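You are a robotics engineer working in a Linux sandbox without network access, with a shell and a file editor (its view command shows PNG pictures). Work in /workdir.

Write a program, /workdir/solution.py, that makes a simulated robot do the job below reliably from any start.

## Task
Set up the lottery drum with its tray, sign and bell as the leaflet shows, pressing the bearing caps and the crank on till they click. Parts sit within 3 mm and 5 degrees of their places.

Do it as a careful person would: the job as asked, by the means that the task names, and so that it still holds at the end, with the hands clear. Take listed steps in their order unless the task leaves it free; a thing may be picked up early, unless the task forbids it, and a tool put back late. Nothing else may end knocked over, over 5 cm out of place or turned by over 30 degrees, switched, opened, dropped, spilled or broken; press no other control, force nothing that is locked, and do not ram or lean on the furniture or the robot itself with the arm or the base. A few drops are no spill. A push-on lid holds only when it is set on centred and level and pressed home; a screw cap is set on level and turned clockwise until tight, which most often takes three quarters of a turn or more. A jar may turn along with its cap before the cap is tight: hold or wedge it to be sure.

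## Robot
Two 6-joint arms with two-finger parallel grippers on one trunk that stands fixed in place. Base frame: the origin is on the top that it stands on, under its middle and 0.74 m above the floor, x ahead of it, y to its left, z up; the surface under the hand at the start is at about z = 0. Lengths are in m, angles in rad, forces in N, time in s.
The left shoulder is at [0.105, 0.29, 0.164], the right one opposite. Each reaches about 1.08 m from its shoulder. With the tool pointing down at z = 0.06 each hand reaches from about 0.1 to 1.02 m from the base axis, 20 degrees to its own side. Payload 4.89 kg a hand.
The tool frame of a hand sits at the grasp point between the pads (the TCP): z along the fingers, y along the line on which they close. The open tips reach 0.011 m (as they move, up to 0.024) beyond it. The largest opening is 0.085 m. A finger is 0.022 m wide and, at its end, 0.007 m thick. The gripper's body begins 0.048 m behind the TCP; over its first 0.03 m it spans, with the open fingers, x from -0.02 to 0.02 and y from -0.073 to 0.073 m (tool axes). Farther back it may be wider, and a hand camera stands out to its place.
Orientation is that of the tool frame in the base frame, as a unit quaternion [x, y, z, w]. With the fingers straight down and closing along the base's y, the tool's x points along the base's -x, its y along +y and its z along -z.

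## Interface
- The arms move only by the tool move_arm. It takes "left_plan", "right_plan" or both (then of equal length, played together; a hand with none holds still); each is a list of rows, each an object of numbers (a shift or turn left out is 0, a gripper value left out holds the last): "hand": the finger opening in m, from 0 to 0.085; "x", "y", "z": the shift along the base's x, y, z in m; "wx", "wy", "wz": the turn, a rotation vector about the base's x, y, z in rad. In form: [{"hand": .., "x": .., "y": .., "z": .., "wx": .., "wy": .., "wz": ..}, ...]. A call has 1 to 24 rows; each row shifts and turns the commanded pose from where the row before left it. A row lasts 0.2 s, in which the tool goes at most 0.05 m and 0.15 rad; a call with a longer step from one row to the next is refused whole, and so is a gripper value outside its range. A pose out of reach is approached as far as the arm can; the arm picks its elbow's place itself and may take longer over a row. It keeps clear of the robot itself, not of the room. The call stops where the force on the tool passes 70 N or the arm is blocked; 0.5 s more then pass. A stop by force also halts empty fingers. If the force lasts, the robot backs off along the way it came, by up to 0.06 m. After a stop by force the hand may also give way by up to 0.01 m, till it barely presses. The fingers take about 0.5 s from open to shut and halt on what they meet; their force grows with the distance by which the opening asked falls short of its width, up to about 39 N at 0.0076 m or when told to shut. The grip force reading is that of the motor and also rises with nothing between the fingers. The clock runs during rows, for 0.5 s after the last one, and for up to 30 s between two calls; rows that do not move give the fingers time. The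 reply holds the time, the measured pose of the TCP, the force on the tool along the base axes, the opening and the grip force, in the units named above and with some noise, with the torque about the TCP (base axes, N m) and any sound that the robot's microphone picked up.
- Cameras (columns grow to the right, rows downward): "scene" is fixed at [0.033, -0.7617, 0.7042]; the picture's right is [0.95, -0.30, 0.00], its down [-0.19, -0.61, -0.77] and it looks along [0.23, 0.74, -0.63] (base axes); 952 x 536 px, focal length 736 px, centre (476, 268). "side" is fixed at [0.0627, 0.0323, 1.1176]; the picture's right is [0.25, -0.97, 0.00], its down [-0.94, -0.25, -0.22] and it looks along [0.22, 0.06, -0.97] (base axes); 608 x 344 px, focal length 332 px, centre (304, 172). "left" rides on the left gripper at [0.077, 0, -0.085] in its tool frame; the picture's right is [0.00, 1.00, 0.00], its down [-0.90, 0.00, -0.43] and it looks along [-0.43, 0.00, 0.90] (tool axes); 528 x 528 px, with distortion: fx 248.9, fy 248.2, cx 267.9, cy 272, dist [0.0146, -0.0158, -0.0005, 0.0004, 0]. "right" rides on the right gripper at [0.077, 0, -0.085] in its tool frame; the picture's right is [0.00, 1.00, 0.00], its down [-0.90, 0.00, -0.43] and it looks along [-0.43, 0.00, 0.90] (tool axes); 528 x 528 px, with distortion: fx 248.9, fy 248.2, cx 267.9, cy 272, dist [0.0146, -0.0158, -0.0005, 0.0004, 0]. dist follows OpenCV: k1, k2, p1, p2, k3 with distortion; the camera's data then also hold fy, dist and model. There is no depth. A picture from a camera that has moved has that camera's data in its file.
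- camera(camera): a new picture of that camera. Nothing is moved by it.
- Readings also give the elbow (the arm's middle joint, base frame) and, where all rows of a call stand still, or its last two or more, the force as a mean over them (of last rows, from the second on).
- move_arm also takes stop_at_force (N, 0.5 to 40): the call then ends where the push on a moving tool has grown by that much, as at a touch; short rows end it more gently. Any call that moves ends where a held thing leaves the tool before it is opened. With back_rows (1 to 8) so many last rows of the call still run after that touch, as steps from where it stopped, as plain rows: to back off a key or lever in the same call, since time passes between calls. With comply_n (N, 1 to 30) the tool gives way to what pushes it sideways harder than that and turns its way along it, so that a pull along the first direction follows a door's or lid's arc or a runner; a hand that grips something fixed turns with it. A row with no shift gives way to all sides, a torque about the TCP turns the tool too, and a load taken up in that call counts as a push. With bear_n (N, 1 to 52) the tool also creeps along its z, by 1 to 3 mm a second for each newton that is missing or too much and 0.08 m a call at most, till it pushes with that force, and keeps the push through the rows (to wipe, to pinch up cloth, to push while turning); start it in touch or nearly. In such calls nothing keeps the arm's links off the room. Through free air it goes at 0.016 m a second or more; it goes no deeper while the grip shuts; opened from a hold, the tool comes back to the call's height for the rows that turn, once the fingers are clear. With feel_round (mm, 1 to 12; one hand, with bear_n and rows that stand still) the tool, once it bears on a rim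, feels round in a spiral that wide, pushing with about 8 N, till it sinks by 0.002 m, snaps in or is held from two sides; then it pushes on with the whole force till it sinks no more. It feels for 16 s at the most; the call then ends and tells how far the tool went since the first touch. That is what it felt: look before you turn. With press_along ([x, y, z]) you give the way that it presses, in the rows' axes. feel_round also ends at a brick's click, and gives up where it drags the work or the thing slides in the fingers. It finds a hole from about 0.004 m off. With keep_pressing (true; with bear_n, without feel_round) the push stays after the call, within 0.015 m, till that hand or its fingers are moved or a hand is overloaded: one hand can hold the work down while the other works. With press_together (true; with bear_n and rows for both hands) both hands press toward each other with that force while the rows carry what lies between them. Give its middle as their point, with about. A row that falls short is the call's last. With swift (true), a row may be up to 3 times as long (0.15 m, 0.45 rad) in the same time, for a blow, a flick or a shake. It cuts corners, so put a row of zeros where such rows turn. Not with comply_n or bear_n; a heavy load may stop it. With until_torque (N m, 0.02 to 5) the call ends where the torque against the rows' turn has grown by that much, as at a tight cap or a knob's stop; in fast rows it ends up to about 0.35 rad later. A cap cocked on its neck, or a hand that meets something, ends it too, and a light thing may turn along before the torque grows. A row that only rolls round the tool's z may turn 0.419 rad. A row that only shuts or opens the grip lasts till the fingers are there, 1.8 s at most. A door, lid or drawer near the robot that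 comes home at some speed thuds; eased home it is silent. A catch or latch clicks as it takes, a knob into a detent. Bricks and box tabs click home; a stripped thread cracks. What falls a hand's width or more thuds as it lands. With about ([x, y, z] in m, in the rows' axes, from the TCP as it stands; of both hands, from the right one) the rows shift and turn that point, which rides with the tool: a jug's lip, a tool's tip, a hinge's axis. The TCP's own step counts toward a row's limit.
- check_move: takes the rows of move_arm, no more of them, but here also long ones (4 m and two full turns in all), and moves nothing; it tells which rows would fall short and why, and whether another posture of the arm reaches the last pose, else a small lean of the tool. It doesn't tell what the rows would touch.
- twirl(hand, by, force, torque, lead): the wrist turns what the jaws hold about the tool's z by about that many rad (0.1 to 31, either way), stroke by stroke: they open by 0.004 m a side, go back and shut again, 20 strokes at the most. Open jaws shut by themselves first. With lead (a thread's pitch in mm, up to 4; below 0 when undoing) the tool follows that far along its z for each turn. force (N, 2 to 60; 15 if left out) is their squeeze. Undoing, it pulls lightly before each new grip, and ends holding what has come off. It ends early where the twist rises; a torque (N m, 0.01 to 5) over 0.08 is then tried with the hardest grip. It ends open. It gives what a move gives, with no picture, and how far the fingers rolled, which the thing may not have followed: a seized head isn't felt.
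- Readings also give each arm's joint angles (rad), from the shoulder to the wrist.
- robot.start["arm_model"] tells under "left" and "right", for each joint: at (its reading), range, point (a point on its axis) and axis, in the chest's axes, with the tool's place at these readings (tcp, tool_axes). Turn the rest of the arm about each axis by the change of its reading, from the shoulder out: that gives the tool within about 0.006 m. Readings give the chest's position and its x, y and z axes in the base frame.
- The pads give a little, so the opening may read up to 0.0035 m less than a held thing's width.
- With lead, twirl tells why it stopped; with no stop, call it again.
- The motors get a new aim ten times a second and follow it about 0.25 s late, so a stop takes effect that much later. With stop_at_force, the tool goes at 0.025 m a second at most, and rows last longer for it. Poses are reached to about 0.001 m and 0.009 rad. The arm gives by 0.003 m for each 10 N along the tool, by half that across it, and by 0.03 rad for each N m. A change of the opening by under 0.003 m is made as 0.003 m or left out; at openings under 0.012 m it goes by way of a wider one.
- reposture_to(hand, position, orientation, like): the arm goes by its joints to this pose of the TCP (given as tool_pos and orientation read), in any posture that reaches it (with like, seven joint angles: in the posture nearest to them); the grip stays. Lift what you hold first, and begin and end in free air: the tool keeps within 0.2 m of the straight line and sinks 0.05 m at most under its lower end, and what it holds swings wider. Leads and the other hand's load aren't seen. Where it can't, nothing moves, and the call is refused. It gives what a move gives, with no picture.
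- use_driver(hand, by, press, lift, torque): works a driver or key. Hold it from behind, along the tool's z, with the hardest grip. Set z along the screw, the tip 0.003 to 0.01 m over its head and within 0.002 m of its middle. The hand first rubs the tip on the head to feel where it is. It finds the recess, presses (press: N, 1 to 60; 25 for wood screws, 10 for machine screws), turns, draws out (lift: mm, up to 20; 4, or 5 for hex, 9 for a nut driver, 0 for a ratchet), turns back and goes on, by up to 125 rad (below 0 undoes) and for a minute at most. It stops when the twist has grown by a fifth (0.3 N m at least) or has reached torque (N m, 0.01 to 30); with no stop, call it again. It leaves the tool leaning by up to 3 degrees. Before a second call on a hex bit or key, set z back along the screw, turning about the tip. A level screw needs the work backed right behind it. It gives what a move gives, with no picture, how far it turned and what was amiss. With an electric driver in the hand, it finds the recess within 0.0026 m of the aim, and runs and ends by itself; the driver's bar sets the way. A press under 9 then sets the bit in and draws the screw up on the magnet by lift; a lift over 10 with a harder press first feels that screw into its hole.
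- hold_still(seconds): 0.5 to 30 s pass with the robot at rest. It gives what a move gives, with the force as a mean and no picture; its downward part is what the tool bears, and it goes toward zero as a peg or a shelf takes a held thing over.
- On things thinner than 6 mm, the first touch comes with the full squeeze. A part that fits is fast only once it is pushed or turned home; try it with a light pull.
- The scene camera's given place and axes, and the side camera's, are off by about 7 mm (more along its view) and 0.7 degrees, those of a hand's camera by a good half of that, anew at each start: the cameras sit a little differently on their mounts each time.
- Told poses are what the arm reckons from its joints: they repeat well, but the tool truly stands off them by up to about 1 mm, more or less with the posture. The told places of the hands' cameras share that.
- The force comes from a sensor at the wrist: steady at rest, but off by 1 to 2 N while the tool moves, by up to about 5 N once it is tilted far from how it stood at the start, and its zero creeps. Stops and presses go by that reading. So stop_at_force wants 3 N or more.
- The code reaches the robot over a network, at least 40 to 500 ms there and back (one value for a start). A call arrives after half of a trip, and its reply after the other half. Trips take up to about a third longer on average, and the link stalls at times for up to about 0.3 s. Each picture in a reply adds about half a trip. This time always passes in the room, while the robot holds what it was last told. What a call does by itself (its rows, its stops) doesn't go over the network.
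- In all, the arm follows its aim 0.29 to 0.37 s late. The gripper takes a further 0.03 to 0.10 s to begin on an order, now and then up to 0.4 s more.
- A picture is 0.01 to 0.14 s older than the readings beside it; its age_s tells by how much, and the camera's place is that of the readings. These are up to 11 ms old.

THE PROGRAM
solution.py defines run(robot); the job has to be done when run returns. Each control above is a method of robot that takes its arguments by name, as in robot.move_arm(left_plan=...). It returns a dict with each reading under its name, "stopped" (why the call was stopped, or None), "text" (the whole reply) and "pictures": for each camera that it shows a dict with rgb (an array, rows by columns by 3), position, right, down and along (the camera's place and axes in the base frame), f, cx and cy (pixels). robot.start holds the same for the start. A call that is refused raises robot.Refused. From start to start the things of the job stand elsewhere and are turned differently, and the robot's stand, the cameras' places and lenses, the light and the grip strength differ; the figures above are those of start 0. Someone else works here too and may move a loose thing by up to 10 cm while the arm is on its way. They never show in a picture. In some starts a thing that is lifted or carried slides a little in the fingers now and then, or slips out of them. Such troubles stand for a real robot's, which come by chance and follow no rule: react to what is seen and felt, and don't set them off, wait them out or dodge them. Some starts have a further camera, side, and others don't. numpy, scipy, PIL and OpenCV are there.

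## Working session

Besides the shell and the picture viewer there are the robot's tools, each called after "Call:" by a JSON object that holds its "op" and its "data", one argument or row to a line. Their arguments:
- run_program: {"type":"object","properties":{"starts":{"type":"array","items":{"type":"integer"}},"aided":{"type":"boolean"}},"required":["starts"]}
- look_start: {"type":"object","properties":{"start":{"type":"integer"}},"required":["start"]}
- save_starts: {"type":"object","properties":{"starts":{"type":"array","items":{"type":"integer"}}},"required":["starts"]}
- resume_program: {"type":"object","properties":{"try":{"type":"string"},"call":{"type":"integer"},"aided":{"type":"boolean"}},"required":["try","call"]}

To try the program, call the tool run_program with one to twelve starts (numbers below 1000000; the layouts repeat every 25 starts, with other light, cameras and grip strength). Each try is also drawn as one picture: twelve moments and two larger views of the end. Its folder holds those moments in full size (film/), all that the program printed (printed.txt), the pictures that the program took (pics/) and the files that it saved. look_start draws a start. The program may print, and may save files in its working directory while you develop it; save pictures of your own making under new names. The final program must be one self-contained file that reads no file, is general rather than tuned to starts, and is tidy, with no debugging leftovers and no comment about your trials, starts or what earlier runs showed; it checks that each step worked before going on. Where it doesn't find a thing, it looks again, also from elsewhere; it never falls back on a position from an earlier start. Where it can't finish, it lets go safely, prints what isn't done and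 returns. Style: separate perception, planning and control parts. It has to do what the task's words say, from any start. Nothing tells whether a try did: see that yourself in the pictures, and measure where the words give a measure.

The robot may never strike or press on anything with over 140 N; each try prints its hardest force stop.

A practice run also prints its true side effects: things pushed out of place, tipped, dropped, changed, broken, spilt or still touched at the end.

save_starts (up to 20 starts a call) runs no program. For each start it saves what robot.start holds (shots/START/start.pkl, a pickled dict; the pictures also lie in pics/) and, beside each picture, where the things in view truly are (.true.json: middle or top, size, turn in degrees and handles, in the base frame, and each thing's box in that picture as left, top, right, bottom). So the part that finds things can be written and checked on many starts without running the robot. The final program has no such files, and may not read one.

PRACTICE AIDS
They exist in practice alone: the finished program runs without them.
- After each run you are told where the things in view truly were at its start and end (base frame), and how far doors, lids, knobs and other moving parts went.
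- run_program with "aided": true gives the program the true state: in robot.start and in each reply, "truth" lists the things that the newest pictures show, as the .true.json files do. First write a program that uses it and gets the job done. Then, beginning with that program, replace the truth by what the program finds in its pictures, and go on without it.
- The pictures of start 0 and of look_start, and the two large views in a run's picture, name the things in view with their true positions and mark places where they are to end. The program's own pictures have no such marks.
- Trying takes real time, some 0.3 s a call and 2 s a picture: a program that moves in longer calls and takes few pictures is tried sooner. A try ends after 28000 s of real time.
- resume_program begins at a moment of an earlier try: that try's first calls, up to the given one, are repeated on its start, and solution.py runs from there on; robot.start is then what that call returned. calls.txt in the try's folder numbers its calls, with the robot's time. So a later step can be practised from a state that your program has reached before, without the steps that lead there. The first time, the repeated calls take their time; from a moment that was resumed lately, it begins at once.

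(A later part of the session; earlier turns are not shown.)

View /workdir/tmp/o.png

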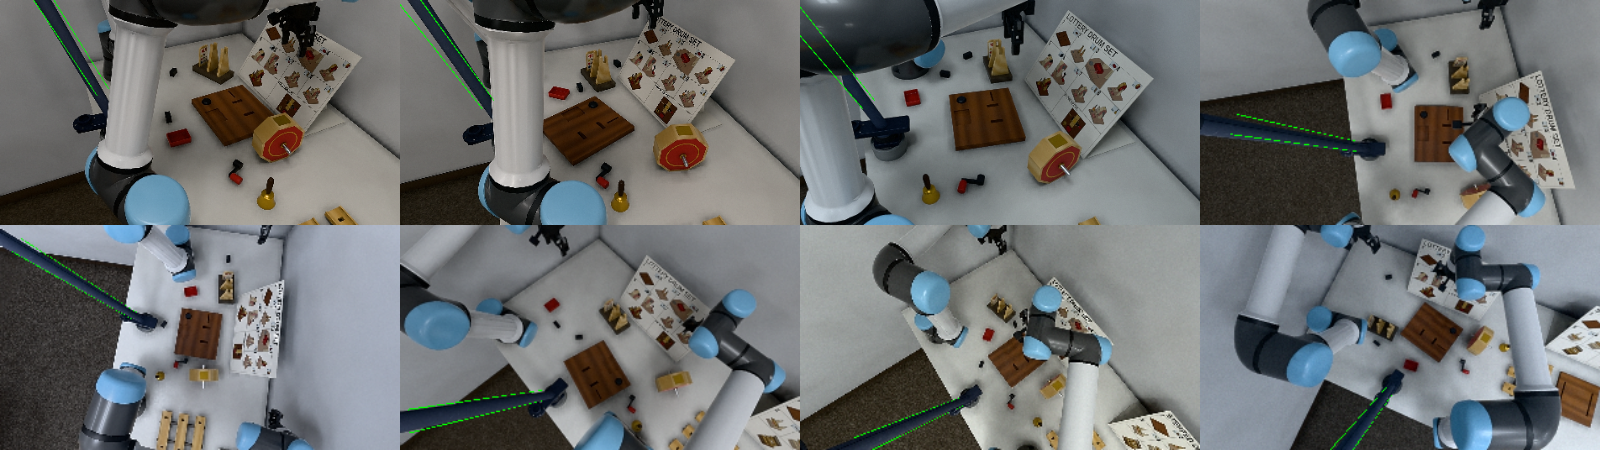

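View /workdir/runs/018_start4/film.png

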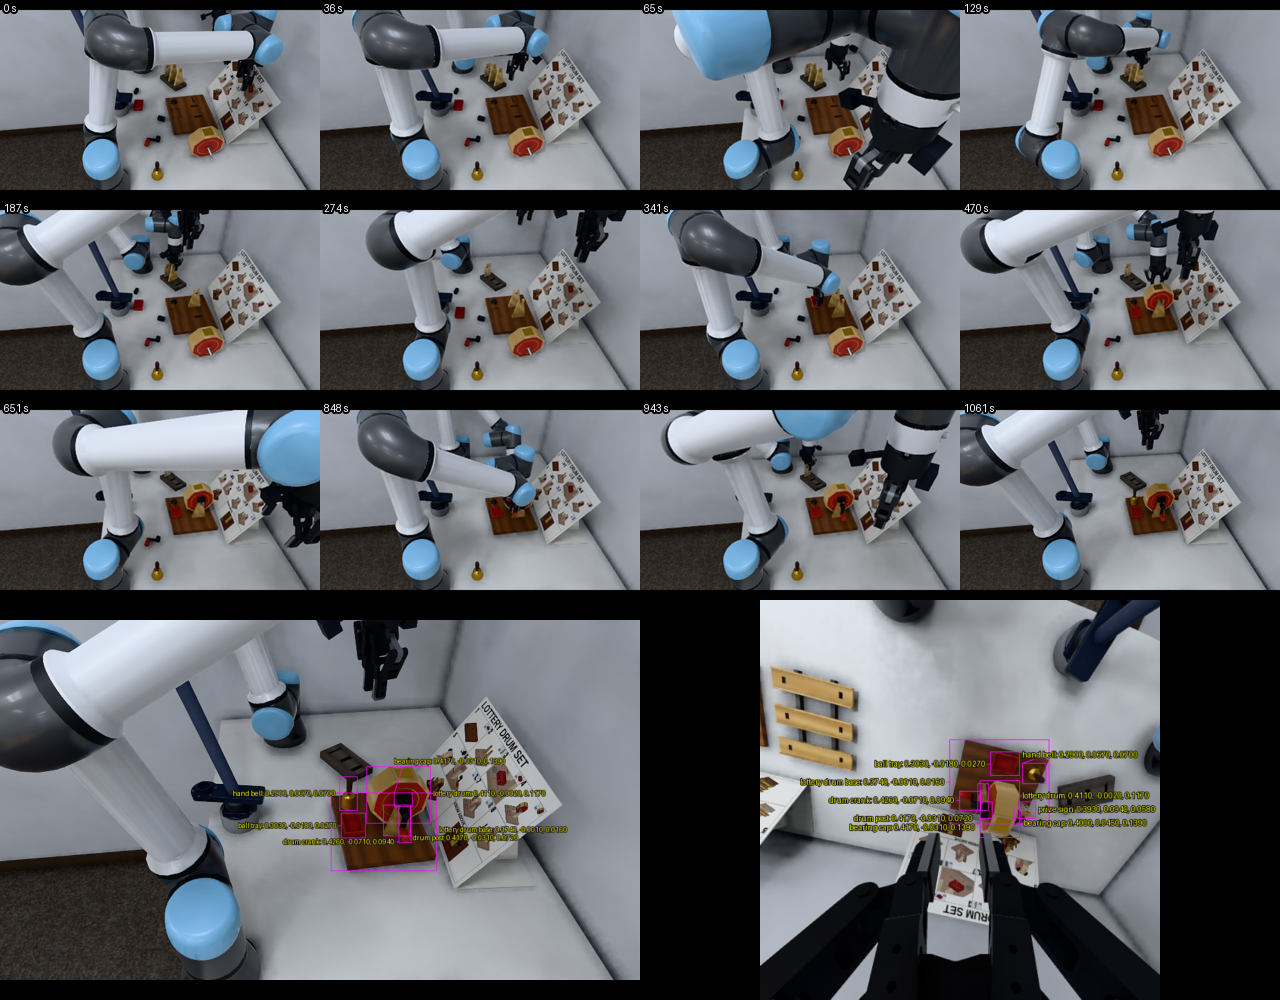

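```bash
cd /workdir && ls && wc -l src/*.py exp/*.py && cat src/a_geometry.py src/b_parts.py
```

```text
build.py
exp
pics
runs
shots
solution.py
src
src_bak1
src_bak2
src_bak3
src_bak4
start0
tmp
   230 src/a_geometry.py
   127 src/b_parts.py
   105 src/c_robot.py
   478 src/d_perception.py
   397 src/e_planning.py
   262 src/f_control.py
   201 src/g_lookout.py
   241 src/h_fitter.py
   174 src/i_job.py
    71 exp/e1.py
    56 exp/lib.py
     5 exp/r1.py
    11 exp/r2.py
    43 exp/r3.py
    15 exp/scan.py
   125 exp/trace.py
  2541 total
"""Sets up the lottery drum: posts, tray, drum, bearing caps, crank, sign, bell.

The file has five parts: geometry and the parts' shapes, perception, planning,
control, and the job itself.  Lengths are in metres, poses are 4x4 matrices.
"""
import contextlib
import functools
import itertools
import re
from collections import namedtuple

import cv2
import numpy as np
from scipy.spatial import ConvexHull
from scipy.spatial.transform import Rotation

# =============================================================================
# Geometry
# =============================================================================

MM = 0.001
DEG = np.pi / 180
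X, Y, Z = np.eye(3)


def first(entry):
    """What a score or cost with its subject is sorted by."""
    return entry[0]


def unit(v):
    v = np.asarray(v, float)
    return v / np.maximum(np.linalg.norm(v, axis=-1, keepdims=True), 1e-12)


def frame(rotation=None, origin=(0, 0, 0)):
    pose = np.eye(4)
    if rotation is not None:
        pose[:3, :3] = rotation
    pose[:3, 3] = origin
    return pose


def shift(x=0.0, y=0.0, z=0.0):
    return frame(None, (x, y, z))


def turn(vector, about=(0, 0, 0)):
    """The pose that turns by a rotation vector about a point."""
    rotation = cv2.Rodrigues(np.asarray(vector, float))[0]
    return frame(rotation, about - rotation @ np.asarray(about, float))


def twist(six):
    """The pose of a shift (first three numbers) and a turn (last three)."""
    return shift(*six[:3]) @ turn(six[3:])


def inverse(pose):
    return frame(pose[:3, :3].T, -pose[:3, :3].T @ pose[:3, 3])


def place(pose, points):
    return np.asarray(points, float) @ pose[:3, :3].T + pose[:3, 3]


def rotation_between(start, end):
    """The rotation vector, in the outer axes, from one pose to another."""
    return Rotation.from_matrix(end[:3, :3] @ start[:3, :3].T).as_rotvec()


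def gap(one, other):
    """Distance and angle between two poses."""
    return np.linalg.norm(one[:3, 3] - other[:3, 3]), np.linalg.norm(rotation_between(one, other))


def heading(pose):
    return np.arctan2(pose[1, 0], pose[0, 0])


def slant(pose):
    """How far a pose's z axis is from pointing straight down."""
    return np.arccos(np.clip(-pose[2, 2], -1, 1))


def wrap(angle):
    return (angle + np.pi) % (2 * np.pi) - np.pi


class Solid:
    """A convex body of one colour: its corners, face planes and edges."""

    def __init__(self, corners, colour=None):
        self.corners = np.asarray(corners, float)
        self.colour = colour
        hull = ConvexHull(self.corners)
        planes = hull.equations
        _, distinct = np.unique(np.round(planes, 5) + 0.0, axis=0, return_index=True)
        self.normals, self.offsets = planes[distinct, :3], planes[distinct, 3]
        self.triangles = self.corners[hull.simplices]
        self.triangle_normals = planes[:, :3]
        self.edges = []
        for i, neighbours in enumerate(hull.neighbors):
            for k, j in enumerate(neighbours):
                if i < j and planes[i, :3] @ planes[j, :3] < 0.9999:
                    a, b = self.corners[np.delete(hull.simplices[i], k)]
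                    self.edges.append((a, b, planes[i, :3], planes[j, :3]))

    def distance(self, points):
        """Signed distance to the nearest face plane; never more than the true distance."""
        return (points @ self.normals.T + self.offsets).max(axis=-1)

    def crossed(self, points, eye):
        """Which of the sight lines from the points to the eye pass through the body."""
        at_point = points @ self.normals.T + self.offsets + 0.15 * MM
        at_eye = self.normals @ eye + self.offsets + 0.15 * MM
        slope = at_point - at_eye
        share = at_point / np.where(np.abs(slope) < 1e-12, 1e-12, slope)
        enters = np.where(slope >= 0, share, 0.0).max(axis=1)
        leaves = np.where(slope < 0, share, 1.0).min(axis=1)
        return np.maximum(enters, 0.0) < np.minimum(leaves, 1.0)


def box(xs, ys, zs, colour=None):
    """A box from its ranges in millimetres."""
    return Solid(np.array(list(itertools.product(xs, ys, zs)), float) * MM, colour)


def plate(outline, thickness, colour):
    """A flat piece in the x-z plane from its outline in millimetres."""
    return Solid(np.array([(x, y, z) for x, z in outline for y in (-thickness / 2, thickness / 2)]) * MM, colour)


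def turned(profile, colour, axis=2, centre=(0, 0, 0), sides=24):
    """A body of revolution from (place along the axis, radius) pairs in millimetres."""
    angles = (np.arange(sides) + 0.5) * 2 * np.pi / sides
    corners = np.array([(r * np.cos(a), r * np.sin(a), h) for h, r in profile for a in angles])
    return Solid((np.roll(corners, axis + 1, axis=1) + centre) * MM, colour)


def outline(points, normal):
    """The edges of a closed line, in millimetres, drawn on or cut into a face."""
    points = np.asarray(points, float) * MM
    return [(a, b, normal, normal) for a, b in zip(points, np.roll(points, -1, axis=0))]


def rectangle(x, y, width, depth, z):
    return outline([(x + i * width / 2, y + j * depth / 2, z) for i, j in ((-1, -1), (1, -1), (1, 1), (-1, 1))], Z)


class Shape:
    """A rigid thing made of solids, with sample points on its edges and its surface."""

    def __init__(self, solids, lines=(), spacing=2.5 * MM):
        self.solids, self.lines = solids, lines
        self.corners = np.vstack([solid.corners for solid in solids])
        self.low, self.high = self.corners.min(axis=0), self.corners.max(axis=0)
        self.centre = (self.low + self.high) / 2
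        self.radius = np.linalg.norm(self.corners - self.centre, axis=1).max()
        self._sample_edges(spacing)
        self._sample_surface(spacing)
        points = np.vstack([self.corners, self.edge_points, self.skin] + [solid.corners.mean(axis=0) for solid in solids])
        self.probes = points[np.unique(np.round(points / (6 * MM)), axis=0, return_index=True)[1]]

    def _buried(self, points, owner, depth):
        others = [solid.distance(points) < -depth for solid in self.solids if solid is not owner]
        return np.any(others, axis=0) if others else np.zeros(len(points), bool)

    def _sample_edges(self, spacing):
        rows, self.edge_colours = [], []
        sources = [(solid, edge) for solid in self.solids for edge in solid.edges]
        for solid, (a, b, left, right) in sources + [(None, line) for line in self.lines]:
            length = np.linalg.norm(b - a)
            if length < 0.4 * spacing:
                continue
            count = max(1, int(length / spacing))
            points = a + (np.arange(count)[:, None] + 0.5) / count * (b - a)
            rounded = solid is not None and left @ right > np.cos(35 * DEG)
            if solid is not None:
                points = points[~self._buried(points, solid, -0.01 * MM)]
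            rows += [np.r_[point, unit(b - a), left, right, rounded] for point in points]
            self.edge_colours += [solid.colour if solid else ""] * len(points)
        rows = np.array(rows)
        self.edge_points, self.edge_ways = rows[:, 0:3], rows[:, 3:6]
        self.edge_faces, self.edge_rounded = (rows[:, 6:9], rows[:, 9:12]), rows[:, 12] > 0
        self.edge_colours = np.array(self.edge_colours)

    def _sample_surface(self, spacing):
        random = np.random.default_rng(0)
        points, normals, colours = [], [], []
        for solid in self.solids:
            a, b, c = solid.triangles.transpose(1, 0, 2)
            areas = np.linalg.norm(np.cross(b - a, c - a), axis=1) / 2
            count = int(areas.sum() / (1.6 * spacing) ** 2) + 4
            picks = np.searchsorted(np.cumsum(areas), (np.arange(count) + 0.5) / count * areas.sum())
            found = np.einsum("nk,nkd->nd", random.dirichlet(np.ones(3), count), solid.triangles[picks])
            keep = ~self._buried(found, solid, -0.01 * MM)
            points.append(found[keep])
            normals.append(solid.triangle_normals[picks][keep])
            colours += [solid.colour] * int(keep.sum())
        self.skin, self.skin_normals, self.skin_colours = np.vstack(points), np.vstack(normals), np.array(colours)

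    def distance(self, points):
        return np.min([solid.distance(points) for solid in self.solids], axis=0)

    def within(self, points, reach):
        """Which points lie within reach of the bounding box."""
        return np.all((points > self.low - reach) & (points < self.high + reach), axis=-1)

    def hides(self, points, eye):
        """Which points the shape hides from an eye; a solid that holds the eye hides nothing."""
        sights = unit(points - eye)
        aside = np.linalg.norm(np.cross(sights, self.centre - eye), axis=1)
        near, hidden = np.flatnonzero(aside < self.radius), np.zeros(len(points), bool)
        for solid in self.solids if len(near) else []:
            if solid.distance(eye) > 6 * MM:
                hidden[near] |= solid.crossed(points[near], eye)
        return hidden


def joined(*pieces):
    """One shape out of several, each given with its pose."""
    solids = [Solid(place(pose, solid.corners), solid.colour) for shape, pose in pieces for solid in shape.solids]
    lines = [(*place(pose, line[:2]), *(line[2:] @ pose[:3, :3].T)) for shape, pose in pieces for line in shape.lines]
    return Shape(solids, lines, spacing=4 * MM)


def room_among(points, bodies):
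    """How far each point is from the nearest of some things, given as shapes and poses; at most a metre."""
    return np.min([np.ones(len(points))] + [shape.distance(place(inverse(pose), points)) for shape, pose in bodies], axis=0)

# =============================================================================
# The kit: shapes in millimetres.  The base's x runs along the axle to the crank.
# =============================================================================

BASE_TOP = 22.0
POST_X, AXLE_Y, AXLE_Z = 39.0, 35.0, 117.0
POST_HEIGHT = 116.0
SIGN_AT, TRAY_AT, BELL_AT = (-88.0, 40.0), (0.0, -74.0), (-85.0, -68.0)
RACK_TOP, RACK_PITCH = 24.0, 55.0
CRANK_THROW = 46.0


def _octagon(apothem, x):
    radius = apothem / np.cos(22.5 * DEG)
    return [(x, radius * np.cos(a), radius * np.sin(a)) for a in (22.5 + 45 * np.arange(8)) * DEG]


def _on_leaflet(corners, colour, proud=0.2):
    """A patch of print, given along and up the leaning sheet."""
    sheet = shift(-96.5 * MM, 0, 2 * MM) @ turn(30 * DEG * Y)
    return Solid(place(sheet, np.array([(x, -u, v) for u, v in corners for x in (-proud, 3.0)]) * MM), colour)


BASE = Shape(
    [box((-125, 125), (-110, 110), (0, BASE_TOP), "brown"),
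     turned([(BASE_TOP, 17.5), (29.5, 16), (31, 14)], "black", centre=(*BELL_AT, 0))],
    rectangle(-POST_X, AXLE_Y, 13, 41, BASE_TOP) + rectangle(POST_X, AXLE_Y, 13, 41, BASE_TOP)
    + rectangle(*SIGN_AT, 51, 7, BASE_TOP) + rectangle(*TRAY_AT, 72, 52, BASE_TOP), spacing=4 * MM)
POST = Shape(
    [plate([(-34, 0), (34, 0), (15, 91), (-15, 91)], 12, "wood"),
     plate([(-20, -16), (20, -16), (20, 0), (-20, 0)], 12, "wood")]
    + [plate([(5.5 * s, 91), (15 * s, 91), (15 * s, 114.5), (13.5 * s, POST_HEIGHT), (7.5 * s, POST_HEIGHT),
              (5.5 * s, 113)], 12, "wood") for s in (-1, 1)])
SIGN = Shape(
    [plate([(-25, -14), (25, -14), (25, 81), (20, 86), (-20, 86), (-25, 81)], 6, "card")],
    [edge for s in (-1, 1) for edge in outline([(-22, 3 * s, 5), (22, 3 * s, 5), (22, 3 * s, 79), (-22, 3 * s, 79)], s * Y)])
RACK = Shape([box((-42.5, 42.5), (-80, 80), (0, RACK_TOP), "rack")], spacing=4 * MM)
RACK_PLACES = {"post 1": shift(0, -RACK_PITCH * MM, RACK_TOP * MM), "post 2": shift(0, 0, RACK_TOP * MM),
               "sign": shift(0, RACK_PITCH * MM, RACK_TOP * MM)}
FULL_RACK = joined((RACK, np.eye(4)), *zip((POST, POST, SIGN), RACK_PLACES.values()))
TRAY = Shape(
    [Solid(np.array([(i * x, j * y, z) for x, y in ((34.8, 22), (32, 24.8)) for i in (-1, 1) for j in (-1, 1)
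                     for z in (0.5, 19.6)]) * MM, "red")], rectangle(0, 0, 64.5, 44.5, 19.6))
DRUM = Shape(
    [Solid(np.array(_octagon(69.3, -27) + _octagon(69.3, 27)) * MM, "wood"),
     Solid(np.array(_octagon(63.5, -27.1) + _octagon(63.5, 27.1)) * MM, "red"),
     box((-18, 18), (-20, 20), (60, 69.5), "gold"),
     turned([(-32, 9), (32, 9)], "gold", axis=0),
     turned([(-48, 5), (64.5, 5), (66, 3.7)], "steel", axis=0)], spacing=3.5 * MM)
CAP = Shape([box((-18.5, 18.5), (-9.5, 9.5), (0, 22), "black")], spacing=2 * MM)
CRANK = Shape(
    [turned([(0, 11), (24, 11)], "black", axis=0),
     box((18, 24), (-6.5, 6.5), (-CRANK_THROW - 6, 0), "black"),
     turned([(24, 8), (28, 11), (53, 11), (56, 9.3)], "red", axis=0, centre=(0, 0, -CRANK_THROW))], spacing=2 * MM)
BELL = Shape(
    [turned([(0, 24.5), (2, 24), (10, 20)], "gold"),
     turned([(10, 20), (34, 16.8), (39, 13.5), (42, 7)], "gold"),
     turned([(42, 5), (78, 8.3), (88, 8.3), (93, 7), (96, 4.8)], "handle")])
LEAFLET = Shape(
    [_on_leaflet([(-210, 0), (210, 0), (210, 303), (-210, 303)], "white", 0.0),
     _on_leaflet([(-198, 216), (-141, 194), (-106, 221), (-163, 243)], "brown"),
     _on_leaflet([(-146, 35), (-90, 13), (-56, 42), (-112, 50)], "brown"),
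     _on_leaflet([(63, 13), (91, 13), (91, 81), (63, 81)], "brown"),
     _on_leaflet([(113, 13), (141, 13), (141, 81), (113, 81)], "brown"),
     _on_leaflet([(29, 226), (56, 214), (72, 233), (42, 243)], "red")], spacing=8 * MM)
# The table to the right of the kit, seen from the leaflet: other work lies there, and the hands keep off it.
NEXT_PLACE = Shape([box((-450, -130), (-900, -385), (0, 32)), box((-110, 100), (-900, -500), (0, 270))], spacing=40 * MM)


# A grip: the point between the pads, the line on which they close, the width there (mm), how far the
# fingertips may go beyond the point (mm, best first), and what the grip costs compared with the best one.
Grip = namedtuple("Grip", "point axis width depths cost")
# A kind of part: its shape, its grips, the turns that leave it looking the same, and the poses it can rest in.
Kind = namedtuple("Kind", "shape grips twins rests")


def _resting(shape, *turns):
    """The poses of a shape lying on z = 0, middle over the origin, after each of some turns."""
    poses = [turn(np.array(vector) * DEG) for vector in turns]
    return [shift(*-place(pose, shape.centre)[:2], -place(pose, shape.corners)[:, 2].min()) @ pose for pose in poses]


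SAME, HALF_TURN = np.eye(4), turn(np.pi * Z)
KINDS = {
    "base": Kind(BASE, [], [SAME], [SAME]),
    "leaflet": Kind(LEAFLET, [], [SAME], [SAME]),
    "rack": Kind(RACK, [], [SAME, HALF_TURN], [SAME]),
    "post": Kind(POST, [Grip((0, 0, 94), Y, 12, (20,), 0), Grip((0, 0, 100), X, 30, (8, 4, 1), 0.5)],
                 [SAME, HALF_TURN], _resting(POST, (90, 0, 0))),
    "sign": Kind(SIGN, [Grip((0, 0, 64), Y, 6, (18,), 0), Grip((0, 0, 66), X, 50, (10, 2, -3, -6), 0.5)],
                 [SAME, HALF_TURN], _resting(SIGN, (90, 0, 0))),
    "tray": Kind(TRAY, [Grip((0, 0, 13), axis, width, depths, cost + extra) for axis, width, cost in ((Y, 50, 0), (X, 70, 0.4))
                        for depths, extra in (((6,), 0), ((3, 0), 0.8))],
                 [SAME, HALF_TURN], _resting(TRAY, (0, 0, 0), (180, 0, 0), (90, 0, 0), (0, 90, 0))),
    "drum": Kind(DRUM, [Grip((0, 0, 0), X, 54, (-31, -38), 0)],
                 [SAME], _resting(DRUM, *[(45 * k, 0, 0) for k in range(8)])),
    "cap": Kind(CAP, [Grip((0, y, 13), X, 37, (7, 3), abs(y) / 20) for y in (0, -4, 4)] + [Grip((0, 0, 13), Y, 19, (7, 3), 1)],
                [SAME, HALF_TURN], _resting(CAP, (0, 0, 0), (90, 0, 0), (180, 0, 0), (0, 90, 0))),
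    "crank": Kind(CRANK, [Grip((41, 0, -CRANK_THROW), Z, 22, (7, 4, 2), 0)],
                  [SAME], _resting(CRANK, (-90, 0, 0), (90, 0, 0))),
    "bell": Kind(BELL, [Grip((0, 0, 78), np.array([np.cos(a), np.sin(a), 0]), 16, (16, 6, 0), 0) for a in np.arange(6) * 30 * DEG],
                 [turn(a * Z) for a in np.arange(4) * 90 * DEG], _resting(BELL, (0, 0, 0), (101.5, 0, 0))),
}


def _seat(x, y, z, quarter_turns=0):
    return shift(x * MM, y * MM, z * MM) @ turn(quarter_turns * 90 * DEG * Z)


# The leaflet's steps in order: each part's place on the base, over what length it slides in, and from which side.
Step = namedtuple("Step", "seat entry side", defaults=[Z])
STEPS = {
    "post 1": Step(_seat(-POST_X, AXLE_Y, BASE_TOP, 1), 16 * MM),
    "post 2": Step(_seat(POST_X, AXLE_Y, BASE_TOP, 1), 16 * MM),
    "tray": Step(_seat(*TRAY_AT, BASE_TOP - 5), 5 * MM),
    "drum": Step(_seat(0, AXLE_Y, AXLE_Z), 29 * MM),
    "cap 1": Step(_seat(-POST_X, AXLE_Y, 128, 1), 10 * MM),
    "cap 2": Step(_seat(POST_X, AXLE_Y, 128, 1), 10 * MM),
    "crank": Step(_seat(52, AXLE_Y, AXLE_Z), 14 * MM, X),
    "sign": Step(_seat(*SIGN_AT, BASE_TOP), 14 * MM),
    "bell": Step(_seat(*BELL_AT, BASE_TOP), 9 * MM),
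}


def kind_of(name):
    return KINDS[name.split()[0]]
```

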